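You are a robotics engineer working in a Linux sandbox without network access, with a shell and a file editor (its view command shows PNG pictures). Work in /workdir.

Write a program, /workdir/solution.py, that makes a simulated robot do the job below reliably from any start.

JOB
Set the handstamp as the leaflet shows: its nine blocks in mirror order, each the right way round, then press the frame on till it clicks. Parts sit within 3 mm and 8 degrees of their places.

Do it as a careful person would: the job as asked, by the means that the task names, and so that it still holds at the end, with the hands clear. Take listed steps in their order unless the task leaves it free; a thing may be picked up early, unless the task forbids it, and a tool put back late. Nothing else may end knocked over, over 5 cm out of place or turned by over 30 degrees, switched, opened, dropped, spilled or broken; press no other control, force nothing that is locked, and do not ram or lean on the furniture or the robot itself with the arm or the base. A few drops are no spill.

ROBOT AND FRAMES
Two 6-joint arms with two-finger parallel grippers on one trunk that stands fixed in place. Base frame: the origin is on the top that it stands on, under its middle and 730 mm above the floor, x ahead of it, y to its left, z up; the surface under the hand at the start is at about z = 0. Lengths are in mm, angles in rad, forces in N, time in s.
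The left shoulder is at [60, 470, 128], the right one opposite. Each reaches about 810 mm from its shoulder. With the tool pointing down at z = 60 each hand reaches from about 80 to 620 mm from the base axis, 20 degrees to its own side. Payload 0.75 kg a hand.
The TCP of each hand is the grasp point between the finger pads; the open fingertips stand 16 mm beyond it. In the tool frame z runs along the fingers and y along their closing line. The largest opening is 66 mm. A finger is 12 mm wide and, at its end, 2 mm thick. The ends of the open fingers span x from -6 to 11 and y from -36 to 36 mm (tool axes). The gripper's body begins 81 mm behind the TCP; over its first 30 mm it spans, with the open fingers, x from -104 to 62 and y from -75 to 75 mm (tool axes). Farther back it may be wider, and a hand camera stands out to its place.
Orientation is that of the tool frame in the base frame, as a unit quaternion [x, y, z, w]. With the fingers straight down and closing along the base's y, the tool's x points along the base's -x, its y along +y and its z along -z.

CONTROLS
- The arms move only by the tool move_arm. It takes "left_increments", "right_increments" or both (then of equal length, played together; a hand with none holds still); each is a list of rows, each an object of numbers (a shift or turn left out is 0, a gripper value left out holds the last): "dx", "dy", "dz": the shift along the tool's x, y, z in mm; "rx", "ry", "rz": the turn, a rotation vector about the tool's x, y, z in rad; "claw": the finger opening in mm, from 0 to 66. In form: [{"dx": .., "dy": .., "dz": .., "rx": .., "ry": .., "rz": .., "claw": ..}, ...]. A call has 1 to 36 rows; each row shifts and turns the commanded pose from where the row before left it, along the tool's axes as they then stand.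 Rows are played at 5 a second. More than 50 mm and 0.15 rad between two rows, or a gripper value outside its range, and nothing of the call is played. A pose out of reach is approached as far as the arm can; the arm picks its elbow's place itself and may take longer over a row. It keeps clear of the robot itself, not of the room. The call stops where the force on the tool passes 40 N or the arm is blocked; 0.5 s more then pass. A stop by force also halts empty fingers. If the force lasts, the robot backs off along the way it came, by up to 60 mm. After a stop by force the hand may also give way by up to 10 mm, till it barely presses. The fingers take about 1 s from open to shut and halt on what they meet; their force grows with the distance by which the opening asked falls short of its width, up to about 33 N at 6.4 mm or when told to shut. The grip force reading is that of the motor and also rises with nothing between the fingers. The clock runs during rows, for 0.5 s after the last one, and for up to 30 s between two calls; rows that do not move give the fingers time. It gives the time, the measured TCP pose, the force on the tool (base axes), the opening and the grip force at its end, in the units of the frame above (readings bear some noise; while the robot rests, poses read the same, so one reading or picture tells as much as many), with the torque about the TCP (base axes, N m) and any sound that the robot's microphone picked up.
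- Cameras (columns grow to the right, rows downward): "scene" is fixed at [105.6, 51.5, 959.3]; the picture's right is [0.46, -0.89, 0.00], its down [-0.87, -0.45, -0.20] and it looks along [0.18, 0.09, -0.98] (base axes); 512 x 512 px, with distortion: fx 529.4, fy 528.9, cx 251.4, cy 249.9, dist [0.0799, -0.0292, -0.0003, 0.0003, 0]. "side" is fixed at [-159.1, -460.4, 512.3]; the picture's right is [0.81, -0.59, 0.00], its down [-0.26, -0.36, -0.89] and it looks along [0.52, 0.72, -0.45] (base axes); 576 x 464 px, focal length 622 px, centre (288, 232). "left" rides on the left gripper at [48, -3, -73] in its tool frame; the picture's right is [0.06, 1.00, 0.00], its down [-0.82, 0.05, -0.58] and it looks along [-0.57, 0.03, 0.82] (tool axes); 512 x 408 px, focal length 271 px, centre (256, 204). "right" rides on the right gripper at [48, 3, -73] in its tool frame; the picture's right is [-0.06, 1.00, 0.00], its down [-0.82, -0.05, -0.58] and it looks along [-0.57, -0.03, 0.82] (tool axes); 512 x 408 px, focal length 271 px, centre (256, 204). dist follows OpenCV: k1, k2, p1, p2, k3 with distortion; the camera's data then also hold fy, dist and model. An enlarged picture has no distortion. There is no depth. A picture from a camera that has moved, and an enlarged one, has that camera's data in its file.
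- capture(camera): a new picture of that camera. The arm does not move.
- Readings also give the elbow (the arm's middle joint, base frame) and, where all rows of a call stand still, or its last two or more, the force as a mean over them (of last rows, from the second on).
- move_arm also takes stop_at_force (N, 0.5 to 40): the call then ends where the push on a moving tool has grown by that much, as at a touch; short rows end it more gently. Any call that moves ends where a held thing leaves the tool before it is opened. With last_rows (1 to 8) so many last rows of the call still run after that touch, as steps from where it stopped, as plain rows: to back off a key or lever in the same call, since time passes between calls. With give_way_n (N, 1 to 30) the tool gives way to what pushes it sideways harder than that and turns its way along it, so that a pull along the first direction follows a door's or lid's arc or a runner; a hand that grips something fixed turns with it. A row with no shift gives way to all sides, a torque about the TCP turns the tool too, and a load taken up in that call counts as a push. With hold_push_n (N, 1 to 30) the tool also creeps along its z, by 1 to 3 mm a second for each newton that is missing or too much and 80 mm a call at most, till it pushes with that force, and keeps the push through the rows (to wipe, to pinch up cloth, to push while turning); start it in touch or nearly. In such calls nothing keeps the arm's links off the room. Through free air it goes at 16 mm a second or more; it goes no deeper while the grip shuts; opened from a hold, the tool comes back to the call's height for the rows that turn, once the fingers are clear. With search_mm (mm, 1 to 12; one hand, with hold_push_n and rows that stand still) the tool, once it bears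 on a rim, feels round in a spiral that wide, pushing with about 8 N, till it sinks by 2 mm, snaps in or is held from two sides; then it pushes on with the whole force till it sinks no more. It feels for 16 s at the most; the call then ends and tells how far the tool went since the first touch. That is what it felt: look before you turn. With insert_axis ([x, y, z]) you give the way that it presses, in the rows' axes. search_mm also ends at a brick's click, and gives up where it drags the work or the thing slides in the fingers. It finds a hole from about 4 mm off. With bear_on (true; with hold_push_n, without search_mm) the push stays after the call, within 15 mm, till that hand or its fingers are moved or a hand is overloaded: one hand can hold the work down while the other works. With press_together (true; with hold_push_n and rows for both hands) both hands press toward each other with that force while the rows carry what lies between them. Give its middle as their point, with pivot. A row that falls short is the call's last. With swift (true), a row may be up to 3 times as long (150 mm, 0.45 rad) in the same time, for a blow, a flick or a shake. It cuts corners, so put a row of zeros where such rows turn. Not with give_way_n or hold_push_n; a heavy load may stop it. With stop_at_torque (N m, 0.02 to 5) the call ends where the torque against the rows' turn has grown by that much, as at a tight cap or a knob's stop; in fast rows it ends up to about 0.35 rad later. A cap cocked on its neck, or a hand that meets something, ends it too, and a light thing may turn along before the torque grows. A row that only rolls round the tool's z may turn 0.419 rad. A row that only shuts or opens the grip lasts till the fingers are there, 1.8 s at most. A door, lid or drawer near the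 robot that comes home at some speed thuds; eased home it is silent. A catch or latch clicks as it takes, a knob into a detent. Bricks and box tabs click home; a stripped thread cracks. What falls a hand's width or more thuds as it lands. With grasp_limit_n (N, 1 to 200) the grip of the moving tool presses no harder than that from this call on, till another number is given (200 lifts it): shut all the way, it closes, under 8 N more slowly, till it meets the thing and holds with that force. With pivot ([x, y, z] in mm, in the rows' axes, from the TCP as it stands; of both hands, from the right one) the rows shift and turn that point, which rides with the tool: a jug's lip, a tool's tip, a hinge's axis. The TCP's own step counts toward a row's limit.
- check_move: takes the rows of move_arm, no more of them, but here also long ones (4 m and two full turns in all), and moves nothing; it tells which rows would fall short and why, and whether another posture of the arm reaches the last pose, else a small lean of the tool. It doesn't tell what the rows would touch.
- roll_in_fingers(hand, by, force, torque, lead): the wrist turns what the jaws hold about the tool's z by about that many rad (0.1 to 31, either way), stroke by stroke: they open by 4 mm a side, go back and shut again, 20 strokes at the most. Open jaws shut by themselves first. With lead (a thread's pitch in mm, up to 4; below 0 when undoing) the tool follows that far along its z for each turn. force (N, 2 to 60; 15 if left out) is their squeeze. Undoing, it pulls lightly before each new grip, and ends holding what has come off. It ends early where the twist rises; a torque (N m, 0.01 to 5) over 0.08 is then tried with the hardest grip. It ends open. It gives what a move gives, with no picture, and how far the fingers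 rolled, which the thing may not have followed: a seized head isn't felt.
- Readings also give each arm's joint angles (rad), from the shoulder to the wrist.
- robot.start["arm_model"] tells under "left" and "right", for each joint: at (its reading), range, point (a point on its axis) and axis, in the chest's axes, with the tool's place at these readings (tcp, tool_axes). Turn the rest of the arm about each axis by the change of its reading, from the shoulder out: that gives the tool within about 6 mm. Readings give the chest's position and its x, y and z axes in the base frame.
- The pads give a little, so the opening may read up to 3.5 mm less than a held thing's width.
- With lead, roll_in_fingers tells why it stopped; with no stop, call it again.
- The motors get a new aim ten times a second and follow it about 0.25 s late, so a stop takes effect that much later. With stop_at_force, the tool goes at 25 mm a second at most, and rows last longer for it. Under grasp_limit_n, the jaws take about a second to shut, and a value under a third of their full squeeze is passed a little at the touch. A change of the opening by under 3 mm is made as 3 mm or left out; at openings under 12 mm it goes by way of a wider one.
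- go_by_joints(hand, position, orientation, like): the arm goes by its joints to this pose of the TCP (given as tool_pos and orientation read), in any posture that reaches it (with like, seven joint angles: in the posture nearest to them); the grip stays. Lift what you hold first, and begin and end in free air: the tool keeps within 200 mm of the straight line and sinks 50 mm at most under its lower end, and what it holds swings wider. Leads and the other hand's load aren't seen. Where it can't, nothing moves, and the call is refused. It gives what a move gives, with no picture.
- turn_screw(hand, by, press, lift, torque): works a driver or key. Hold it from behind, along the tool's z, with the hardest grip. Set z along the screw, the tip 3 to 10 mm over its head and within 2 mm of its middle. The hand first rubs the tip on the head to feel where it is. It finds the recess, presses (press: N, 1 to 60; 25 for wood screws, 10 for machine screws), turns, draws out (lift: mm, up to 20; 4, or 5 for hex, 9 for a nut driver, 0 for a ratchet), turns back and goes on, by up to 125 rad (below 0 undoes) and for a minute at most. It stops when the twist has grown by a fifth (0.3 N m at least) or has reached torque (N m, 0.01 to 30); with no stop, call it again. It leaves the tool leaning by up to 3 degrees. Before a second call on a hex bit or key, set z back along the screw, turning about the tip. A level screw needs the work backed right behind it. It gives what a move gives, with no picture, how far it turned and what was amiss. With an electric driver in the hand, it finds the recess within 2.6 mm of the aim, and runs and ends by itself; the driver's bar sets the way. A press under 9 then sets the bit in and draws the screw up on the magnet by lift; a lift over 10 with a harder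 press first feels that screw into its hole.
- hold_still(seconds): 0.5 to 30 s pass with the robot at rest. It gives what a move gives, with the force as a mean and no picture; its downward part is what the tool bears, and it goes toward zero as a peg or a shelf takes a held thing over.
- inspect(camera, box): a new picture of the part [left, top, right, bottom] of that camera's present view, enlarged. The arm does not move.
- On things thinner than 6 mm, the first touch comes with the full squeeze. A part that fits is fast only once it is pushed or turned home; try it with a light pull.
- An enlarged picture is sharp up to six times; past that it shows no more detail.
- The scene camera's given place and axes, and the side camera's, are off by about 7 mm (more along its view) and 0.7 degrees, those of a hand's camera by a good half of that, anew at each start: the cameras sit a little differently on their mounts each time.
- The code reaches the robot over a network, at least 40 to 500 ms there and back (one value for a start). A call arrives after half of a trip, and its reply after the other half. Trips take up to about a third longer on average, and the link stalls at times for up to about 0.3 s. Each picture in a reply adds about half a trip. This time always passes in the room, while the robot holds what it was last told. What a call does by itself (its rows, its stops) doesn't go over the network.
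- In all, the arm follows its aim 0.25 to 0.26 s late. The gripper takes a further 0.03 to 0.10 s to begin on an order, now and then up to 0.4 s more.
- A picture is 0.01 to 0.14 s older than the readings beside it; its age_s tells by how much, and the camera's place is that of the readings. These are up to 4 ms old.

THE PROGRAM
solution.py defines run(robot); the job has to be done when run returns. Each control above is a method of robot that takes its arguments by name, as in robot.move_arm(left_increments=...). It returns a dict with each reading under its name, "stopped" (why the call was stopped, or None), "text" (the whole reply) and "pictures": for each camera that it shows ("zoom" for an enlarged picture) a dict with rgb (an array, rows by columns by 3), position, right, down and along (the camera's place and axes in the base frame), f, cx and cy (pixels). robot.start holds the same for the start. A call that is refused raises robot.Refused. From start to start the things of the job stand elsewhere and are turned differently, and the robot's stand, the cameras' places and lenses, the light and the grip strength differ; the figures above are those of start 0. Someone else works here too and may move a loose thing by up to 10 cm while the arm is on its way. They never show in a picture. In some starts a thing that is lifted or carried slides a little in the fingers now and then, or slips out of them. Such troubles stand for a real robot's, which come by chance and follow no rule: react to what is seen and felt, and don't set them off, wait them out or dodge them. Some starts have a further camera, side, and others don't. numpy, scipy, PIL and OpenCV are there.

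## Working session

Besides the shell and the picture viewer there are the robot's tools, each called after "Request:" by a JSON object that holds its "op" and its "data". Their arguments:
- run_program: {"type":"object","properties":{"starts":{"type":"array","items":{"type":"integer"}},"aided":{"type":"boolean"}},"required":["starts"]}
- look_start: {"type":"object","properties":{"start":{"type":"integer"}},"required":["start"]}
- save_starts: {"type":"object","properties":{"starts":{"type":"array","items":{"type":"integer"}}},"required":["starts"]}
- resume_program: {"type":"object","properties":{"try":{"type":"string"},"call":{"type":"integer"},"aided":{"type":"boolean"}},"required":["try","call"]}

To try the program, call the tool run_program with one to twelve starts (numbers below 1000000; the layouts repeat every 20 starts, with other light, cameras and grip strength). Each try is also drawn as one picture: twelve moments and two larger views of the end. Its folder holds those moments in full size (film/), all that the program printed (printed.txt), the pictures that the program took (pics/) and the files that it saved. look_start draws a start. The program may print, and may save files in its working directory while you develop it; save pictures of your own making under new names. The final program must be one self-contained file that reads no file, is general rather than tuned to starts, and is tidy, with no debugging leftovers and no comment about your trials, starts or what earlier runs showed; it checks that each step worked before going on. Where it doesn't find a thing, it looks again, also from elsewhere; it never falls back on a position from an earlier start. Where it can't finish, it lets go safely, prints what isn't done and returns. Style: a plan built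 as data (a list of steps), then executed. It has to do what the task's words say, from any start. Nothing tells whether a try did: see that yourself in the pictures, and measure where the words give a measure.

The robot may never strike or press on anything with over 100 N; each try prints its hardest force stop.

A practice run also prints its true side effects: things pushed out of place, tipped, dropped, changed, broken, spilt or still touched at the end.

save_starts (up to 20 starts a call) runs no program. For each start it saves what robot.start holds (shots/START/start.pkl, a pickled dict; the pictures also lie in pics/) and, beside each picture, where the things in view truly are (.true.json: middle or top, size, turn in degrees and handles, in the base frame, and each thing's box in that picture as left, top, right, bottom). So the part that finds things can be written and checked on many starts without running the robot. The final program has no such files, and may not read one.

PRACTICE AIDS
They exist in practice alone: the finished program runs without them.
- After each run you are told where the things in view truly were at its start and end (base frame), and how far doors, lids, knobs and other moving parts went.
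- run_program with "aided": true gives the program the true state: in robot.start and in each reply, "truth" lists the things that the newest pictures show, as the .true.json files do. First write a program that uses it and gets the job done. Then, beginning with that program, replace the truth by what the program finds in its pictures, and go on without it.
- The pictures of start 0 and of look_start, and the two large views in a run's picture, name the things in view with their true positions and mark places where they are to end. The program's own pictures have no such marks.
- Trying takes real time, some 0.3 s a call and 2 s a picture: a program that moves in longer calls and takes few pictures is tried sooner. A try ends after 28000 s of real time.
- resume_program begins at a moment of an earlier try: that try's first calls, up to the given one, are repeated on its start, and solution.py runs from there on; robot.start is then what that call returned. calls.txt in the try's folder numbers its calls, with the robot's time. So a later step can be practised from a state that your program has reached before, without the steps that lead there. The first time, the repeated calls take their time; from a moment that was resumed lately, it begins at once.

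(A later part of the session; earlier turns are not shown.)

```bash
cd /workdir && ls -la && ls runs src v | head -100 && cat src/a_geom.py src/b_models.py
```

```text
total 116
drwxr-xr-x  8 agent agent 4096 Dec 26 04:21 .
drwxr-xr-x 22 root  root  4096 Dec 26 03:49 ..
-rw-r--r--  1 agent agent  541 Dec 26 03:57 an1.py
-rw-r--r--  1 agent agent 1050 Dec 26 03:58 an2.py
-rw-r--r--  1 agent agent  384 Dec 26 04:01 an3.py
-rw-r--r--  1 agent agent  576 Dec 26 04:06 an4.py
-rw-r--r--  1 agent agent 1168 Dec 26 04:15 an5.py
-rw-r--r--  1 agent agent 5962 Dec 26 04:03 blockfit.pkl
-rw-r--r--  1 agent agent 2904 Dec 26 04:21 cal_block.py
-rw-r--r--  1 agent agent  979 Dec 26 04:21 dev.py
-rw-r--r--  1 agent agent 4116 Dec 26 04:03 fitblock.py
-rw-r--r--  1 agent agent 4440 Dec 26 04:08 fitframe.py
-rw-r--r--  1 agent agent 3683 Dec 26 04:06 fitholder.py
-rw-r--r--  1 agent agent 3730 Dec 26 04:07 holderfit.pkl
-rw-r--r--  1 agent agent 1281 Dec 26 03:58 kin.py
-rw-r--r--  1 agent agent 1363 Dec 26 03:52 lib0.py
-rw-r--r--  1 agent agent  818 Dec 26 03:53 mont.py
drwxr-xr-x  2 agent agent 4096 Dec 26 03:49 pics
drwxr-xr-x  9 agent agent 4096 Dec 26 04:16 runs
drwxr-xr-x 22 agent agent 4096 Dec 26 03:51 shots
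-rw-r--r--  1 agent agent 4495 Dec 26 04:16 solution.py
drwxr-xr-x  2 agent agent 4096 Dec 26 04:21 src
drwxr-xr-x  3 agent agent 4096 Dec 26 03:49 start0
drwxr-xr-x  2 agent agent 4096 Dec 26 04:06 v
-rw-r--r--  1 agent agent 2690 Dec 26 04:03 vis0.py
runs:
002_start1
003_start1
004_start1
005_start9
006_start2
007_start3
008_start3

src:
a_geom.py
b_models.py
c_fit.py

v:
a.png
b.png
c.png
d.png
sc0.png
sc12.png
sc18.png
sc6.png
top.png
"""Sets the handstamp to print MINT 47238 and presses its retaining frame on.

The scene camera finds the parts roughly. Every grasp and every insertion is then steered
with the hand's own camera, by fitting edge models of the parts to its pictures.
Lengths are in mm, poses are 4x4 matrices in the base frame.
"""
import cv2
import numpy as np
from scipy.ndimage import gaussian_filter1d
from scipy.spatial.transform import Rotation

# ---------------------------------------------------------------- poses


def rot(vector):
    return Rotation.from_rotvec(np.array(vector, float)).as_matrix()


def rotvec(matrix):
    return Rotation.from_matrix(matrix[:3, :3]).as_rotvec()


def pose(place=(0, 0, 0), turn=None):
    T = np.eye(4)
    T[:3, 3] = place
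    if turn is not None:
        T[:3, :3] = turn
    return T


def shift(x=0.0, y=0.0, z=0.0):
    return pose((x, y, z))


def spin(yaw):
    return pose(turn=rot((0, 0, yaw)))


def inv(T):
    return pose(-T[:3, :3].T @ T[:3, 3], T[:3, :3].T)


def apply(T, points):
    return np.asarray(points, float) @ T[:3, :3].T + T[:3, 3]


def yaw_of(T):
    return np.arctan2(T[1, 0], T[0, 0])


def wrap(angle):
    return (angle + np.pi) % (2 * np.pi) - np.pi


def unit(v):
    return v / (np.linalg.norm(v, axis=-1, keepdims=True) + 1e-12)


def norm(v):
    return float(np.linalg.norm(v))


def grid(*axes):
    """All combinations of the given values, one to a row."""
    return np.stack(np.meshgrid(*axes, indexing="ij"), -1).reshape(-1, len(axes)).astype(float)


def span(half, step):
    return np.arange(-half, half + step / 2, step)


UP = np.array([0.0, 0.0, 1.0])
DOWNWARD = pose(turn=np.diag([-1.0, 1.0, -1.0]))

# ---------------------------------------------------------------- models of the parts

BOARD_Z = 10.0

# A block's origin is the middle of its sole; y points to the top of its glyph.
FOOT = (6.0, 9.5, 8.5)
STEM = (6.0, 7.5, 24.0)
STEM_ROUNDING = 0.5
GLYPH_TOP = 25.5
STROKE = 0.93
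LOOP = [(2, 0), (4, 1.6), (4, 4.1), (2, 5.75), (-2, 5.75), (-4, 4.1), (-4, 1.6), (-2, 0), (2, 0)]
GLYPHS = {
    "M": [[(-4, -5.75), (-4, 5.75), (0, -0.4), (4, 5.75), (4, -5.75)]],
    "I": [[(-2.4, 5.75), (2.4, 5.75)], [(0, 5.75), (0, -5.75)], [(-2.4, -5.75), (2.4, -5.75)]],
    "N": [[(-4, 5.75), (-4, -5.75), (4, 5.75), (4, -5.75)]],
    "T": [[(-4, 5.75), (4, 5.75)], [(0, 5.75), (0, -5.75)]],
    "4": [[(-2, -5.75), (-2, 5.75), (4, -2.6), (-4, -2.6)]],
    "7": [[(4, 5.75), (-4, 5.75), (1.3, -5.75)]],
    "2": [[(4, 4.1), (2, 5.75), (-2, 5.75), (-4, 4.1), (-4, 2), (4, -5.75), (-4, -5.75)]],
    "3": [[(4, 4.1), (2, 5.75), (-2, 5.75), (-4, 4.1), (-4, 1.6), (-2, 0), (0.7, 0)],
          [(-2, 0), (-4, -1.6), (-4, -4.1), (-2, -5.75), (2, -5.75), (4, -4.1)]],
    "8": [LOOP, [(x, -y) for x, y in LOOP]],
    "K": [[(4, 5.75), (4, -5.75)], [(-4, 5.75), (4, -0.8)], [(1.4, 1.2), (-4, -5.75)]],
    "A": [[(-4, -5.75), (0, 5.75), (4, -5.75)], [(-2.6, -2.2), (2.6, -2.2)]],
    "6": [[(-2.4, 5.75), (0.5, 5.75), (4, 2), (4, -4.1), (2, -5.75), (-2, -5.75), (-4, -4.1),
           (-4, -0.8), (-2, 1), (4, 1)]],
}
SAME_BOTH_WAYS = "IN8"

# The holder's origin is the middle of its top face; x runs to the right as seen from its red mark.
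HOLDER_Z = 60.0
HOLDER = (88.75, 18.0, 11.0)
POCKET = (6.5, 10.0, 8.0)
POCKET_X = [-63.75 + 15.0 * k + 7.5 * (k > 4) for k in range(9)]
PIN_X, PIN_RADIUS, PIN_TOP = 80.75, 3.0, 8.0
CRADLE = (95.0, 25.0, -6.0)

# The frame's origin is the middle of its underside.
FRAME = (88.75, 18.0, 8.5)
WINDOW = (71.25, 8.0)

# A finger in the tool's axes: its end, and how each face leans for a mm back from the end.
TIP_Z = 16.0
TIP_X = (-4.0, 7.0)
TIP_THICKNESS = 1.5
LEAN = {"far": 0.28, "near": 0.34, "inner": 0.05, "outer": 0.33}

# The colour that falls off from the inside of an edge to its outside; ANY takes every contrast.
ANY, RED, PALE, DARK = (0, 0, 0), (1, -2, 1), (0, 0, 1.7), (-0.6, -0.6, -0.6)
EDGE = np.dtype([("at", float, 3), ("way", float, 3), ("a", float, 3), ("b", float, 3),
                 ("cue", float, 3), ("rounding", float), ("crease", float), ("weight", float)])


def edge_points(at, way, a, b, cue=ANY, rounding=0.0, crease=0.0, weight=1.0):
    """Points on an edge between faces with normals a and b.

    The edge counts as an outline, and with the share `crease` also where both faces show.
    """
    edges = np.zeros(len(at), EDGE)
    for name, value in zip(EDGE.names, (at, way, a, b, cue, rounding, crease, weight)):
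        edges[name] = value
    return edges


def line(start, end, a, b, step=1.0, trim=1.0, **kind):
    start, end = np.array(start, float), np.array(end, float)
    length, way = norm(end - start), unit(end - start)
    along = np.linspace(trim, length - trim, max(2, round((length - 2 * trim) / step) + 1))
    return edge_points(start + along[:, None] * way, way, a, b, **kind)


def corners(half):
    x, y = half[:2]
    return [((x, y), (0, 1, 0)), ((-x, y), (-1, 0, 0)), ((-x, -y), (0, -1, 0)), ((x, -y), (1, 0, 0))]


def rim(half, z, facing, x=0.0, hollow=False, **kind):
    """The four level edges of a box, or of an opening, whose level face looks up (1) or down (-1)."""
    c = corners(half)
    return np.concatenate([
        line((c[i][0][0] + x, c[i][0][1], z), (c[i - 3][0][0] + x, c[i - 3][0][1], z),
             np.multiply(c[i][1], -1 if hollow else 1), facing * UP, **kind) for i in range(4)])


def posts(half, z0, z1, **kind):
    c = corners(half)
    return np.concatenate([line((*c[i][0], z0), (*c[i][0], z1), c[i][1], c[i - 1][1], **kind)
                           for i in range(4)])


def ring(x, radius, z, facing, hollow=False, **kind):
    angle = np.arange(16) * np.pi / 8
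    out = np.c_[np.cos(angle), np.sin(angle), 0 * angle]
    return edge_points(out * radius + (x, 0, z), np.cross(UP, out), -out if hollow else out,
                       facing * UP, **kind)


def box(low, high):
    """A convex solid: rows (normal, offset), with normal . point <= offset inside."""
    return np.c_[np.vstack([np.eye(3), -np.eye(3)]), np.r_[high, np.negative(low)]]


def slab(half, z0, z1, x=0.0, y=0.0):
    return box((x - half[0], y - half[1], z0), (x + half[0], y + half[1], z1))


def placed(T, solids, grow=0.0):
    out = []
    for solid in solids:
        normals = solid[:, :3] @ T[:3, :3].T
        out.append(np.c_[normals, solid[:, 3] + normals @ T[:3, 3] + grow])
    return out


def hidden(eye, points, solids):
    """Which of the points lie behind or in one of the solids."""
    out = np.zeros(len(points), bool)
    for solid in solids:
        rate = (points - eye) @ solid[:, :3].T
        t = (solid[:, 3] - solid[:, :3] @ eye) / np.where(abs(rate) < 1e-9, 1e-9, rate)
        enter = np.where(rate <= -1e-9, t, 0).max(1)
        out |= enter < np.where(rate > -1e-9, t, 1).min(1).clip(max=1)
    return out


def stroke_distance(glyph, xy):
    best = np.full(xy.shape[:-1], np.inf)
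    for stroke in GLYPHS[glyph]:
        for p, q in zip(np.array(stroke[:-1], float), np.array(stroke[1:], float)):
            t = ((xy - p) @ (q - p) / ((q - p) @ (q - p))).clip(0, 1)
            best = np.minimum(best, np.linalg.norm(xy - p - t[..., None] * (q - p), axis=-1))
    return best


def glyph_edges(glyph):
    spine, out = [], []
    around = np.arange(10) * np.pi / 5 + 0.3
    for stroke in GLYPHS[glyph]:
        stroke = np.array(stroke, float)
        for p, q in zip(stroke[:-1], stroke[1:]):
            count = max(2, round(norm(q - p) / 0.8))
            for t, side in grid((np.arange(count) + 0.5) / count, (-1, 1)):
                spine.append(p + t * (q - p))
                out.append(side * unit(q - p)[::-1] * (-1, 1))
        for p in stroke:
            spine += [p] * len(around)
            out += list(np.c_[np.cos(around), np.sin(around)])
    spine, out = np.array(spine), np.array(out)
    free = stroke_distance(glyph, spine + out * (STROKE + 0.7)) > STROKE + 0.68
    at, out = (spine + out * STROKE)[free], np.pad(out[free], ((0, 0), (0, 1)))
    return np.concatenate([
        edge_points(np.c_[at, np.full(len(at), z)], np.cross(UP, out), out, facing * UP, cue=RED, weight=0.6)
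        for z, facing in ((GLYPH_TOP, 1), (STEM[2], -1))])


class Model:
    """Edges to look for, the solids that hide them, and the point that the fit turns about."""

    def __init__(self, edges, solids=(), middle=(0, 0, 0), blend=0.0):
        self.edges, self.solids = np.concatenate(edges), list(solids)
        self.middle, self.blend = np.array(middle, float), blend


BLOCK_SOLIDS = [slab(FOOT, 0, FOOT[2]), slab(STEM, 0, STEM[2])]


def block_model(glyph, cue):
    edges = [rim(FOOT, 0, -1, cue=cue), rim(FOOT, FOOT[2], 1, cue=cue), posts(FOOT, 0, FOOT[2], cue=cue),
             rim(STEM, STEM[2], 1, cue=cue, rounding=STEM_ROUNDING),
             posts(STEM, FOOT[2], STEM[2], cue=cue, rounding=STEM_ROUNDING)]
    return Model(edges + ([glyph_edges(glyph)] if glyph else []), BLOCK_SOLIDS, (0, 0, 15))


def finger_solids(opening):
    def face(normal, point):
        normal = unit(np.array(normal, float))
        return np.r_[normal, normal @ point]

    solids = []
    for side in (1, -1):
        y = side * opening / 2
        solids.append(np.array([
            face((0, 0, 1), (0, 0, TIP_Z)), face((0, 0, -1), (0, 0, -60)),
            face((-1, 0, LEAN["far"]), (TIP_X[0], 0, TIP_Z)), face((1, 0, LEAN["near"]), (TIP_X[1], 0, TIP_Z)),
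            face((0, -side, -LEAN["inner"]), (0, y, TIP_Z)),
            face((0, side, LEAN["outer"]), (0, y + side * TIP_THICKNESS, TIP_Z))]))
    return solids


def finger_model(opening):
    edges = []
    for side in (1, -1):
        y = side * opening / 2
        far, near = np.array([TIP_X[0], y, TIP_Z]), np.array([TIP_X[1], y, TIP_Z])
        outer, inward = near + (0, side * TIP_THICKNESS, 0), (0, -side, 0)
        edges += [
            line(far, near, inward, UP, step=0.5, cue=DARK),
            line(far, far + 25 * np.array([-LEAN["far"], side * LEAN["inner"], -1]),
                 inward, (-1, 0, LEAN["far"]), cue=DARK),
            line(outer, outer + 25 * np.array([LEAN["near"], side * LEAN["outer"], -1]),
                 (1, 0, LEAN["near"]), (0, side, LEAN["outer"]), cue=DARK)]
    return Model(edges, middle=(0, 0, TIP_Z))
```

```bash
cd /workdir && cat src/c_fit.py dev.py kin.py lib0.py mont.py
```

```text
# ---------------------------------------------------------------- pictures and model fitting


class Shot:
    """A picture without distortion, and its camera."""

    def __init__(self, picture):
        self.image = np.asarray(picture["rgb"], np.float32)
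        axes = np.c_[picture["right"], picture["down"], picture["along"]]
        self.pose = pose(picture["position"], Rotation.from_matrix(axes).as_matrix())
        self.f, self.centre = picture["f"], np.array([picture["cx"], picture["cy"]])
        self.size = np.array(self.image.shape[1::-1])

    @property
    def eye(self):
        return self.pose[:3, 3]

    def pixel(self, points):
        local = apply(inv(self.pose), points)
        return self.f * local[..., :2] / np.maximum(local[..., 2:], 1.0) + self.centre

    def on_plane(self, pixels, T):
        """Where the rays of these pixels meet the xy plane of pose T, in T's axes."""
        flat = (np.asarray(pixels, float) - self.centre) / self.f
        rays = np.concatenate([flat, np.ones_like(flat[..., :1])], -1) @ (T[:3, :3].T @ self.pose[:3, :3]).T
        eye = apply(inv(T), self.eye)
        return eye - rays * (eye[2] / rays[..., 2:])

    def shows(self, pixels, margin=0.0):
        return ((pixels > margin) & (pixels < self.size - margin)).all(-1)

    def scale(self, point):
        """Pixels to the mm at that point."""
        return self.f / max(apply(inv(self.pose), point)[2], 1.0)

    def read(self, pixels, image=None):
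        pixels = (pixels - 0.5).astype(np.float32)
        return cv2.remap(self.image if image is None else image, pixels[..., 0], pixels[..., 1],
                         cv2.INTER_LINEAR, borderMode=cv2.BORDER_REPLICATE)

    def flatten(self, T, xs, ys, image=None):
        """The picture laid on the xy plane of pose T, indexed [x, y], and where it shows that plane."""
        pixels = self.pixel(apply(T, grid(xs, ys, [0]))).reshape(len(xs), len(ys), 2)
        return self.read(pixels, image), self.shows(pixels)


def redness(rgb):
    log = np.log(rgb + 12.0)
    return log[..., 0] - 2 * log[..., 1] + log[..., 2]


def contrast(slope, cue, colour):
    """How strong an edge is, given the slope of the colour from its inside to its outside."""
    strength = np.where(cue.any(-1), -(slope * cue).sum(-1), np.linalg.norm(slope, axis=-1))
    return np.maximum(strength, 0) / (colour.mean(-1) + 25)


def edges_in_view(shot, model, T, screens=(), margin=3.0):
    """The model's edge points that the picture should show, with their outward ways in the picture."""
    edges, eye = model.edges.copy(), apply(inv(T), shot.eye)
    sight = unit(eye - edges["at"])
    fa, fb = (sight * edges["a"]).sum(1), (sight * edges["b"]).sum(1)
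    outline, crease = fa * fb < 0, (fa > 0) & (fb > 0)
    edges["weight"] *= np.where(outline, 1.0, crease * edges["crease"])
    edges["cue"][crease] = ANY
    outward = unit(edges["a"] * abs(fb)[:, None] + edges["b"] * abs(fa)[:, None])
    keep = (edges["weight"] > 0) & ~hidden(eye, edges["at"], placed(np.eye(4), model.solids, -0.05))
    edges["at"] += edges["rounding"][:, None] * (outward - edges["a"] - edges["b"])
    points = apply(T, edges["at"])
    pixels = shot.pixel(points)
    keep &= shot.shows(pixels, margin) & ~hidden(shot.eye, points, screens)
    edges, points, pixels, outward = edges[keep], points[keep], pixels[keep], outward[keep]
    along = shot.pixel(points + 0.5 * edges["way"] @ T[:3, :3].T) - pixels
    across = unit(along[:, ::-1] * (-1, 1))
    flip = ((shot.pixel(points + 0.5 * outward @ T[:3, :3].T) - pixels) * across).sum(1) < 0
    across[flip] *= -1
    keep = np.linalg.norm(along, axis=1) > 0.08 * shot.scale(apply(T, model.middle))
    return edges[keep], pixels[keep], along[keep], across[keep]


class Sighting:
    """For each edge point in view, the strongest few edges of the picture within reach (mm) of it."""

    def __init__(self, shot, model, T, screens, reach):
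        self.shot = shot
        self.edges, self.pixels, along, self.across = edges_in_view(shot, model, T, screens)
        if not len(self.edges):
            return
        depth = apply(inv(shot.pose) @ T, self.edges["at"])[:, 2]
        self.scale = shot.f / depth
        scale = np.median(self.scale)
        steps = span(np.ceil(reach * scale) + 5, 0.5)
        lines = self.pixels[:, None] + self.across[:, None] * steps[:, None]
        colour = np.mean([shot.read(lines + t * along[:, None]) for t in span(1, 0.5)], 0)
        slope = 2 * gaussian_filter1d(colour, 1.5, axis=1, order=1)
        strength = contrast(slope, self.edges["cue"][:, None], colour)
        if model.blend:
            strength = gaussian_filter1d(strength, 2 * max(model.blend * scale, 1.0), axis=1)
        before, here, after = strength[:, :-2], strength[:, 1:-1], strength[:, 2:]
        peaks = np.where((here > before) & (here >= after) & (abs(steps[1:-1]) < steps[-1] - 2), here, 0)
        exact = steps[1:-1] + 0.25 * (before - after) / np.minimum(before - 2 * here + after, -1e-9)
        best = np.argsort(-peaks, axis=1)[:, :4]
        self.offsets, peaks = np.take_along_axis(exact, best, 1), np.take_along_axis(peaks, best, 1)
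        relative = peaks / (peaks[:, :1] + 1e-9)
        self.trust = ((peaks - 0.008) / (peaks + 0.03)).clip(0) * np.sqrt(relative)

    def misses(self, T, width):
        """Each point's distance (mm) to its likeliest edge, and the trust in that match."""
        moved = ((self.shot.pixel(apply(T, self.edges["at"])) - self.pixels) * self.across).sum(1)
        miss = (self.offsets - moved[:, None]) / self.scale[:, None]
        width = np.maximum(width, 0.6 / self.scale)[:, None]
        trust = self.trust / (1 + (miss / width) ** 2) ** 2
        rows, best = np.arange(len(miss)), trust.argmax(1)
        return miss[rows, best], trust[rows, best]

    def rates(self, T, middle):
        """How far each point moves across its edge (mm) for a shift and a turn of the part."""
        camera = inv(self.shot.pose) @ T
        local = apply(camera, self.edges["at"])
        way = np.c_[self.across, -(self.across * local[:, :2]).sum(1) / local[:, 2]] @ camera[:3, :3]
        return np.c_[way, np.cross(self.edges["at"] - middle, way)]


class Fit:
    """A fitted pose, the share of its edge points that were found, and their number."""

    def __init__(self, T, found=0.0, count=0, red=0.0):
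        self.pose, self.found, self.count, self.red = T, found, count, red


def fit(shots, model, guess, slack, reaches, screens=(), start=None, middle=None):
    """Fits the model's pose to the pictures.

    slack holds how far it may plausibly lie from the guess: along and about the model's x, y and z.
    """
    middle = model.middle if middle is None else np.array(middle, float)
    stiffness = np.diag(1 / np.square(slack))
    T = guess if start is None else start
    for reach in reaches:
        sightings = [s for s in (Sighting(shot, model, T, screens, reach) for shot in shots) if len(s.edges)]
        if not sightings:
            return Fit(guess)
        for width in reach * np.array([0.8, 0.6, 0.45, 0.35]):
            off = inv(T) @ guess
            normal, pull = stiffness.copy(), stiffness @ np.r_[apply(off, middle) - middle, rotvec(off)]
            for s in sightings:
                miss, trust = s.misses(T, width)
                rates = s.rates(T, middle)
                weight = trust * s.edges["weight"] / (0.15 ** 2 + (0.5 / s.scale) ** 2 + (0.3 * width) ** 2)
                normal += rates.T @ (rates * weight[:, None])
                pull += rates.T @ (weight * miss)
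            step = np.linalg.solve(normal, pull)
            T = T @ pose(middle + step[:3], rot(step[3:])) @ pose(-middle)
    found = np.concatenate([s.misses(T, 0.3)[1] for s in sightings]) > 0.15
    red = (np.concatenate([s.edges["cue"] for s in sightings]) == RED).all(1)
    return Fit(T, found.mean(), int(found.sum()), found[red].mean() if red.any() else 0.0)


def sweep(shot, model, guess, shifts, yaws=(0.0,), screens=(), blur=0.6, most=260):
    """Of the guess shifted (in its own axes) and turned in all these ways, the pose that fits best."""
    middle = apply(guess, model.middle)
    sigma = max(blur * shot.scale(middle), 0.8)
    smooth = cv2.GaussianBlur(shot.image, (0, 0), sigma)
    by_row, by_column = (g * sigma for g in np.gradient(smooth, axis=(0, 1)))
    best, best_score = guess, -1.0
    for yaw in yaws:
        T = guess @ pose(model.middle) @ spin(yaw) @ pose(-model.middle)
        edges, _, _, across = edges_in_view(shot, model, T, screens)
        if not len(edges):
            continue
        some = np.linspace(0, len(edges) - 1, min(most, len(edges))).astype(int)
        edges, across = edges[some], across[some].astype(np.float32)
        for part in np.array_split(shifts @ guess[:3, :3].T, len(shifts) // 1500 + 1):
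            pixels = shot.pixel(apply(T, edges["at"]) + part[:, None])
            slope = shot.read(pixels, by_column) * across[:, :1] + shot.read(pixels, by_row) * across[:, 1:]
            strength = contrast(slope, edges["cue"].astype(np.float32), shot.read(pixels, smooth))
            scores = (strength / (strength + 0.08) * shot.shows(pixels)).mean(1)
            if scores.max() > best_score:
                best, best_score = pose(part[scores.argmax()]) @ T, scores.max()
    return best, best_score

import glob,pickle,json,sys,os
for f in sorted(glob.glob('/workdir/src/*.py')): exec(compile(open(f).read(),f,'exec'))
from mont import mont
np.set_printoptions(precision=2,suppress=True,linewidth=200)
def draw(shot,model,T,screens=(),im=None,col=(0,255,0),gain=1.0):
    im=np.clip(shot.image*gain,0,255).astype(np.uint8)[...,::-1].copy() if im is None else im
    for u in edges_in_view(shot,model,T,screens)[1]: cv2.circle(im,tuple(int(v) for v in (u-.5)*16),12,col,-1,cv2.LINE_AA,4)
    return im
def label(im,t,y=20): cv2.putText(im,t,(4,y),0,0.55,(0,255,255),1,cv2.LINE_AA); return im
def tool_of(r,side): return pose(r[side+'_tool_pos'],Rotation.from_quat(r[side+'_orientation']).as_matrix())
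NAMES={'letter m block':'M','letter i block':'I','letter n block':'N','letter t block':'T','figure four block':'4','figure seven block':'7','figure two block':'2','figure three block':'3','figure eight block':'8','letter k block':'K','letter a block':'A','figure six block':'6'}
import numpy as np
from scipy.spatial.transform import Rotation as Rot
def rot(v): return Rot.from_rotvec(v).as_matrix()
def logR(R): return Rot.from_matrix(R).as_rotvec()
J6=[0,1,3,4,5,6]
class Kin:
    def __init__(s,m,chest=np.array([0,0,128.]),axes=np.eye(3)):
        s.at=np.array(m['at'])[J6]; s.lim=np.array(m['range'])[J6]
        s.pt=np.array(m['point'])[J6]@axes+chest; s.ax=np.array(m['axis'])[J6]@axes
        s.ax/=np.linalg.norm(s.ax,axis=1)[:,None]
        s.tcp=np.array(m['tcp'])@axes+chest
        s.R0=Rot.from_matrix((np.array(m['tool_axes'])@axes).T).as_matrix()
    def fk(s,q,jac=False):
        R=np.eye(3);t=np.zeros(3);A=[];P=[]
        for i in range(6):
            A.append(R@s.ax[i]);P.append(R@s.pt[i]+t)
            Ri=rot(s.ax[i]*(q[i]-s.at[i]))
            t=t+R@(s.pt[i]-Ri@s.pt[i]);R=R@Ri
        p=R@s.tcp+t
        if jac:
            A=np.array(A);P=np.array(P)
            return p,R@s.R0,np.vstack([np.cross(A,p-P).T,A.T])
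        return p,R@s.R0
    def ik(s,p,R,q):
        q=np.array(q,float)
        for _ in range(30):
            pp,RR,J=s.fk(q,True)
            e=np.r_[p-pp,logR(R@RR.T)]
            d=np.linalg.solve(J,e)
            q+=d*min(1,0.3/max(abs(d).max(),1e-9))
            if abs(d).max()<1e-7:break
        return q
import numpy as np, cv2, pickle
from scipy.spatial.transform import Rotation as Rot
DOWN = np.diag([-1.0, 1.0, -1.0])
def Rz(a): return Rot.from_rotvec([0,0,a]).as_matrix()
def Ry(a): return Rot.from_rotvec([0,a,0]).as_matrix()
def Rx(a): return Rot.from_rotvec([a,0,0]).as_matrix()
class Arm:
    def __init__(s, robot, name):
        s.robot=robot; s.name=name; s.last=robot.start
        s.p,s.R=s.read(robot.start)
    def read(s,r=None):
        r=r or s.last
        return np.array(r[s.name+'_tool_pos'],float), Rot.from_quat(r[s.name+'_orientation']).as_matrix()
    def rows(s,p,R,step=40,turn=0.14):
        p=np.array(p,float)
        rv=Rot.from_matrix(s.R.T@R).as_rotvec()
        n=max(1,int(np.ceil(max(np.linalg.norm(p-s.p)/step,np.linalg.norm(rv)/turn))))
        out=[]; Rc=s.R.copy()
        for i in range(n):
            d=Rc.T@(p-s.p)/n
            out.append(dict(dx=d[0],dy=d[1],dz=d[2],rx=rv[0]/n,ry=rv[1]/n,rz=rv[2]/n))
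            Rc=Rc@Rot.from_rotvec(rv/n).as_matrix()
        return [{k:float(v) for k,v in o.items()} for o in out]
    def go(s,p,R,claw=None,step=40,**kw):
        rows=s.rows(p,R,step)
        if claw is not None: rows[0]['claw']=claw
        for i in range(0,len(rows),36):
            s.last=s.robot.move_arm(**{s.name+'_increments':rows[i:i+36]},**kw)
        s.p=np.array(p,float); s.R=R
        return s.last
import sys,cv2,numpy as np
def mont(files,out,cols=3,size=512):
    ims=[]
    for f in files:
        i=cv2.imread(f) if isinstance(f,str) else f
        s=size/max(i.shape[:2]); i=cv2.resize(i,None,fx=s,fy=s,interpolation=cv2.INTER_AREA if s<1 else cv2.INTER_CUBIC)
        ims.append(i)
    H=max(i.shape[0] for i in ims);W=max(i.shape[1] for i in ims)
    g=[]
    for i,f in zip(ims,files):
        c=np.zeros((H,W,3),np.uint8);c[:i.shape[0],:i.shape[1]]=i
        if isinstance(f,str): cv2.putText(c,f.split('/')[-1][:-4],(2,12),0,0.45,(0,255,255),1)
        g.append(c)
    while len(g)%cols: g.append(np.zeros((H,W,3),np.uint8))
    cv2.imwrite(out,np.vstack([np.hstack(g[k:k+cols]) for k in range(0,len(g),cols)]))
if __name__=='__main__':
    mont(sys.argv[4:],sys.argv[1],int(sys.argv[2]),int(sys.argv[3]))
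```

View /workdir/start0/pics/000_scene.png

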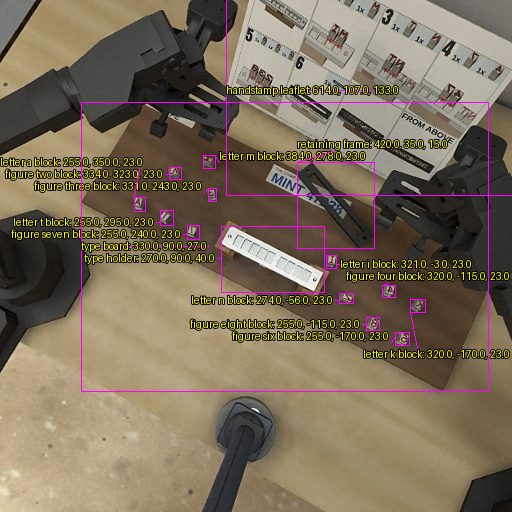

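```bash
cd /workdir && cat cal_block.py && cat solution.py && python3 - <<'E'
import pickle
d=pickle.load(open('runs/006_start2/views.pkl','rb'))
print(type(d), len(d))
out=d['out'] if isinstance(d,dict) else d[0]
for t,r in out: print(t, list(r.get('pictures',{}).keys()), [k for k in r.keys()][:4])
E
```

```text
exec(open('dev.py').read())
d=pickle.load(open('runs/005_start9/blocks.pkl','rb'));g,P=pickle.load(open('blockfit.pkl','rb'))
V=[(NAMES[n],Shot(r['pictures']['zoom']),T) for (n,t,tg,a,r),T in zip(d,P) if abs(T[2,3]-10)<20]
sl=(5,5,8,.1,.1,.1)
def build(x,gl):
    global FOOT,STEM,GLYPH_TOP,STROKE,STEM_ROUNDING,BLOCK_SOLIDS
    FOOT=(x[0],9.5,x[1]);STEM=(x[2],x[3],x[4]);GLYPH_TOP=x[4]+x[5];STROKE=x[6];STEM_ROUNDING=x[7]
    BLOCK_SOLIDS=[slab(FOOT,0,FOOT[2]),slab(STEM,0,STEM[2])]
    m=block_model(gl,PALE);red=(m.edges['cue']==RED).all(1)
    e=m.edges['at'];sp=e[red,:2]-m.edges['a'][red,:2]*STROKE
    e[red,:2]+=sp*(x[8:10]-1)
    return m
x=np.array([6,8.5,6,7.5,24,1.5,.93,.5,1,1])
def tagged(x,gl):
    m=build(x,gl);m.edges['crease']=-np.arange(len(m.edges))*1e-12;return m
for it in range(4):
    H=np.zeros((10,10));b=np.zeros(10);out=[]
    for k,(gl,s,T) in enumerate(V):
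        m=build(x,gl);F=fit([s],m,T,sl,(1.5,1,.6,.4));T=F.pose;V[k]=(gl,s,T);out.append((F.found,F.red))
        S=Sighting(s,m,T,(),.5);miss,tr=S.misses(T,.15);Jp=S.rates(T,m.middle)
        e=S.edges;at=e['at'];red=(e['cue']==RED).all(1);stem=e['rounding']>0;foot=~red&~stem
        W=Jp[:,:3];G=np.zeros((len(e),10));ab=e['a']+e['b'];hor=abs(e['way'][:,2])<.5
        G[:,0]=foot*W[:,0]*ab[:,0];G[:,1]=foot*hor*(at[:,2]>1)*W[:,2]
        G[:,2]=stem*W[:,0]*ab[:,0];G[:,3]=stem*W[:,1]*ab[:,1];G[:,4]=(red|(stem&hor))*W[:,2]
        G[:,5]=red*(e['b'][:,2]>0)*W[:,2];G[:,6]=red*(W*e['a']).sum(1)
        G[:,7]=stem*(np.linalg.norm(W,axis=1)-(W*ab).sum(1))
        G[:,8]=red*W[:,0]*(at[:,0]-e['a'][:,0]*STROKE);G[:,9]=red*W[:,1]*(at[:,1]-e['a'][:,1]*STROKE)
        w=tr*e['weight'];A=Jp.T@(Jp*w[:,None]);B=Jp.T@(G*w[:,None]);K=np.linalg.solve(A,B)
        Gr=G-Jp@K;H+=Gr.T@(Gr*w[:,None]);b+=Gr.T@(w*miss)
    x=x+np.linalg.solve(H,b);np.set_printoptions(precision=3);print(x,np.sqrt(np.diag(np.linalg.inv(H)))*0.05,np.mean(out,0),np.min(out,0))
# stroke vertices
for gl in GLYPHS:
    vs=sorted({p for st in GLYPHS[gl] for p in st});H=np.eye(2*len(vs))*0.3;b=np.zeros(2*len(vs))
    for g2,s,T in V:
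        if g2!=gl:continue
        S=Sighting(s,build(x,gl),T,(),.6);miss,tr=S.misses(T,.3);W=S.rates(T,np.zeros(3))[:,:2]
        for e,mi,t_,w in zip(S.edges,miss,tr,W):
            if not(e['cue']==RED).all():continue
            sp=(e['at'][:2]-e['a'][:2]*STROKE)/x[8:10];best=(9,)
            for st in GLYPHS[gl]:
                for p,q in zip(st[:-1],st[1:]):
                    P_,Q=np.array(p),np.array(q);t=np.clip((sp-P_)@(Q-P_)/((Q-P_)@(Q-P_)),0,1);best=min(best,(norm(sp-P_-t*(Q-P_)),p,q,t))
            r=np.zeros(2*len(vs));_,p,q,t=best;r[2*vs.index(p):][:2]+=(1-t)*w;r[2*vs.index(q):][:2]+=t*w
            H+=np.outer(r,r)*t_;b+=r*t_*mi
    dv=np.linalg.solve(H,b).reshape(-1,2)
    print(gl,[[tuple(np.round(np.array(p)*x[8:10]+dv[vs.index(p)],2).tolist()) for p in st] for st in GLYPHS[gl]])
import numpy as np, cv2, pickle
from scipy.spatial.transform import Rotation as Rot
DOWN = np.diag([-1.0, 1.0, -1.0])
def Rz(a): return Rot.from_rotvec([0,0,a]).as_matrix()
def Ry(a): return Rot.from_rotvec([0,a,0]).as_matrix()
def Rx(a): return Rot.from_rotvec([a,0,0]).as_matrix()
class Arm:
    def __init__(s, robot, name):
        s.robot=robot; s.name=name; s.last=robot.start
        s.p,s.R=s.read(robot.start)
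    def read(s,r=None):
        r=r or s.last
        return np.array(r[s.name+'_tool_pos'],float), Rot.from_quat(r[s.name+'_orientation']).as_matrix()
    def rows(s,p,R,step=40,turn=0.14):
        p=np.array(p,float)
        rv=Rot.from_matrix(s.R.T@R).as_rotvec()
        n=max(1,int(np.ceil(max(np.linalg.norm(p-s.p)/step,np.linalg.norm(rv)/turn))))
        out=[]; Rc=s.R.copy()
        for i in range(n):
            d=Rc.T@(p-s.p)/n
            out.append(dict(dx=d[0],dy=d[1],dz=d[2],rx=rv[0]/n,ry=rv[1]/n,rz=rv[2]/n))
            Rc=Rc@Rot.from_rotvec(rv/n).as_matrix()
        return [{k:float(v) for k,v in o.items()} for o in out]
    def go(s,p,R,claw=None,step=40,**kw):
        rows=s.rows(p,R,step)
        if claw is not None: rows[0]['claw']=claw
        for i in range(0,len(rows),36):
            s.last=s.robot.move_arm(**{s.name+'_increments':rows[i:i+36]},**kw)
        s.p=np.array(p,float); s.R=R
        return s.last
import numpy as np
from scipy.spatial.transform import Rotation as Rot
def rot(v): return Rot.from_rotvec(v).as_matrix()
def logR(R): return Rot.from_matrix(R).as_rotvec()
J6=[0,1,3,4,5,6]
class Kin:
    def __init__(s,m,chest=np.array([0,0,128.]),axes=np.eye(3)):
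        s.at=np.array(m['at'])[J6]; s.lim=np.array(m['range'])[J6]
        s.pt=np.array(m['point'])[J6]@axes+chest; s.ax=np.array(m['axis'])[J6]@axes
        s.ax/=np.linalg.norm(s.ax,axis=1)[:,None]
        s.tcp=np.array(m['tcp'])@axes+chest
        s.R0=Rot.from_matrix((np.array(m['tool_axes'])@axes).T).as_matrix()
    def fk(s,q,jac=False):
        R=np.eye(3);t=np.zeros(3);A=[];P=[]
        for i in range(6):
            A.append(R@s.ax[i]);P.append(R@s.pt[i]+t)
            Ri=rot(s.ax[i]*(q[i]-s.at[i]))
            t=t+R@(s.pt[i]-Ri@s.pt[i]);R=R@Ri
        p=R@s.tcp+t
        if jac:
            A=np.array(A);P=np.array(P)
            return p,R@s.R0,np.vstack([np.cross(A,p-P).T,A.T])
        return p,R@s.R0
    def ik(s,p,R,q):
        q=np.array(q,float)
        for _ in range(30):
            pp,RR,J=s.fk(q,True)
            e=np.r_[p-pp,logR(R@RR.T)]
            d=np.linalg.solve(J,e)
            q+=d*min(1,0.3/max(abs(d).max(),1e-9))
            if abs(d).max()<1e-7:break
        return q
def run(robot):
    np.set_printoptions(precision=1,suppress=True,linewidth=200)
    A=Arm(robot,'right'); L=Arm(robot,'left')
    L.go([300,330,250],DOWN)
    K=Kin(robot.start['arm_model']['right'],np.array(robot.start['chest position']))
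    def est(r):
        q=np.array(r['right_joint angles'])[J6];R=Rot.from_quat(r['right_orientation']).as_matrix();p=np.array(r['right_tool_pos'])
        pp,RR,J=K.fk(q,True);w=np.r_[[1/.04]*3,[1/6e-4]*3]
        return q+np.linalg.lstsq(np.vstack([J*w[:,None],np.eye(6)/6e-4]),np.r_[np.r_[p-pp,logR(R@RR.T)]*w,np.zeros(6)],rcond=None)[0]
    def path(cs):
        rows=[]
        for c in cs:
            p,R=K.fk(c); rows+=A.rows(p,R); A.p=p;A.R=R
        A.last=robot.move_arm(right_increments=rows)
    p0=np.array([270,-100,120.]);R0=Rz(np.pi/2)@DOWN
    A.last=robot.go_by_joints(hand='right',position=list(map(float,p0)),orientation=Rot.from_matrix(R0).as_quat().tolist())
    A.p=p0.copy();A.R=R0
    c0=K.ik(A.p,R0,est(A.last))
    def show(tag):
        q=est(A.last);p,R=K.fk(q);print(tag,A.last['clock'],(q-c0)*1000,p-p0,logR(R@R0.T)*1000)
    A.last=robot.hold_still(seconds=20);show('rest')
    for i in range(8):
        path([c0+[0,0,0,0,0,0.1]]*3+[c0]*3);show('roll')
    for i in range(4):
        A.last=robot.move_arm(right_increments=[{'dx':0.0}]*5);show('zero')
    for i in range(8):
        A.last=robot.move_arm(right_increments=[{'dz':-10.0},{'dz':-10.0},{},{'dz':5.0},{'dz':5.0},{'dz':5.0},{'dz':5.0}]);show('updown')
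    for i in range(8):
        A.last=robot.move_arm(right_increments=[{'dx':-10.0},{'dx':-10.0},{},{'dx':5.0},{'dx':5.0},{'dx':5.0},{'dx':5.0}]);show('side')
    for i in range(24):
        A.last=robot.move_arm(right_increments=[{'dx':0.25}]);show('creepx')
    for i in range(16):
        A.last=robot.move_arm(right_increments=[{'rz':0.002}]);show('creeprz')
<class 'tuple'> 2
scene_h ['zoom'] ['stopped', 'text', '5.95 times; it has an f, cx and cy of its own', 'pictures']
scene_f ['zoom'] ['stopped', 'text', '5.96 times; it has an f, cx and cy of its own', 'pictures']
scene_h ['zoom'] ['stopped', 'text', '5.95 times; it has an f, cx and cy of its own', 'pictures']
scene_f ['zoom'] ['stopped', 'text', '5.96 times; it has an f, cx and cy of its own', 'pictures']
fing66 ['right'] ['stopped', 'text', 'taken', 'pictures']
fingz66 ['zoom'] ['stopped', 'text', '2.13 times; it has an f, cx and cy of its own', 'pictures']
fing50 ['right'] ['stopped', 'text', 'taken', 'pictures']
fingz50 ['zoom'] ['stopped', 'text', '2.13 times; it has an f, cx and cy of its own', 'pictures']
fing36 ['right'] ['stopped', 'text', 'taken', 'pictures']
fingz36 ['zoom'] ['stopped', 'text', '2.13 times; it has an f, cx and cy of its own', 'pictures']
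fing24 ['right'] ['stopped', 'text', 'taken', 'pictures']
fingz24 ['zoom'] ['stopped', 'text', '2.13 times; it has an f, cx and cy of its own', 'pictures']
fing15 ['right'] ['stopped', 'text', 'taken', 'pictures']
fingz15 ['zoom'] ['stopped', 'text', '2.13 times; it has an f, cx and cy of its own', 'pictures']
fing0 ['right'] ['stopped', 'text', 'taken', 'pictures']
fingz0 ['zoom'] ['stopped', 'text', '2.13 times; it has an f, cx and cy of its own', 'pictures']
side ['left'] ['stopped', 'text', 'taken', 'pictures']
sidez ['zoom'] ['stopped', 'text', '2.84 times; it has an f, cx and cy of its own', 'pictures']
side ['left'] ['stopped', 'text', 'taken', 'pictures']
sidez ['zoom'] ['stopped', 'text', '2.84 times; it has an f, cx and cy of its own', 'pictures']
side ['left'] ['stopped', 'text', 'taken', 'pictures']
sidez ['zoom'] ['stopped', 'text', '2.83 times; it has an f, cx and cy of its own', 'pictures']
side ['left'] ['stopped', 'text', 'taken', 'pictures']
sidez ['zoom'] ['stopped', 'text', '2.83 times; it has an f, cx and cy of its own', 'pictures']
h ['right'] ['stopped', 'text', 'taken', 'pictures']
hz ['zoom'] ['stopped', 'text', '2.13 times; it has an f, cx and cy of its own', 'pictures']
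h ['right'] ['stopped', 'text', 'taken', 'pictures']
hz ['zoom'] ['stopped', 'text', '2.13 times; it has an f, cx and cy of its own', 'pictures']
h ['right'] ['stopped', 'text', 'taken', 'pictures']
hz ['zoom'] ['stopped', 'text', '2.13 times; it has an f, cx and cy of its own', 'pictures']
h ['right'] ['stopped', 'text', 'taken', 'pictures']
hz ['zoom'] ['stopped', 'text', '2.13 times; it has an f, cx and cy of its own', 'pictures']
h ['right'] ['stopped', 'text', 'taken', 'pictures']
hz ['zoom'] ['stopped', 'text', '2.13 times; it has an f, cx and cy of its own', 'pictures']
h ['right'] ['stopped', 'text', 'taken', 'pictures']
hz ['zoom'] ['stopped', 'text', '2.13 times; it has an f, cx and cy of its own', 'pictures']
h ['right'] ['stopped', 'text', 'taken', 'pictures']
hz ['zoom'] ['stopped', 'text', '2.13 times; it has an f, cx and cy of its own', 'pictures']
h ['right'] ['stopped', 'text', 'taken', 'pictures']
hz ['zoom'] ['stopped', 'text', '2.13 times; it has an f, cx and cy of its own', 'pictures']
h ['right'] ['stopped', 'text', 'taken', 'pictures']
hz ['zoom'] ['stopped', 'text', '2.13 times; it has an f, cx and cy of its own', 'pictures']
h ['right'] ['stopped', 'text', 'taken', 'pictures']
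hz ['zoom'] ['stopped', 'text', '2.13 times; it has an f, cx and cy of its own', 'pictures']
h ['right'] ['stopped', 'text', 'taken', 'pictures']
hz ['zoom'] ['stopped', 'text', '2.13 times; it has an f, cx and cy of its own', 'pictures']
f ['right'] ['stopped', 'text', 'taken', 'pictures']
fz ['zoom'] ['stopped', 'text', '2.13 times; it has an f, cx and cy of its own', 'pictures']
f ['right'] ['stopped', 'text', 'taken', 'pictures']
fz ['zoom'] ['stopped', 'text', '2.13 times; it has an f, cx and cy of its own', 'pictures']
f ['right'] ['stopped', 'text', 'taken', 'pictures']
fz ['zoom'] ['stopped', 'text', '2.13 times; it has an f, cx and cy of its own', 'pictures']
f ['right'] ['stopped', 'text', 'taken', 'pictures']
fz ['zoom'] ['stopped', 'text', '2.13 times; it has an f, cx and cy of its own', 'pictures']
f ['right'] ['stopped', 'text', 'taken', 'pictures']
fz ['zoom'] ['stopped', 'text', '2.13 times; it has an f, cx and cy of its own', 'pictures']
f ['right'] ['stopped', 'text', 'taken', 'pictures']
fz ['zoom'] ['stopped', 'text', '2.13 times; it has an f, cx and cy of its own', 'pictures']
f ['right'] ['stopped', 'text', 'taken', 'pictures']
fz ['zoom'] ['stopped', 'text', '2.13 times; it has an f, cx and cy of its own', 'pictures']
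f ['right'] ['stopped', 'text', 'taken', 'pictures']
fz ['zoom'] ['stopped', 'text', '2.13 times; it has an f, cx and cy of its own', 'pictures']
```

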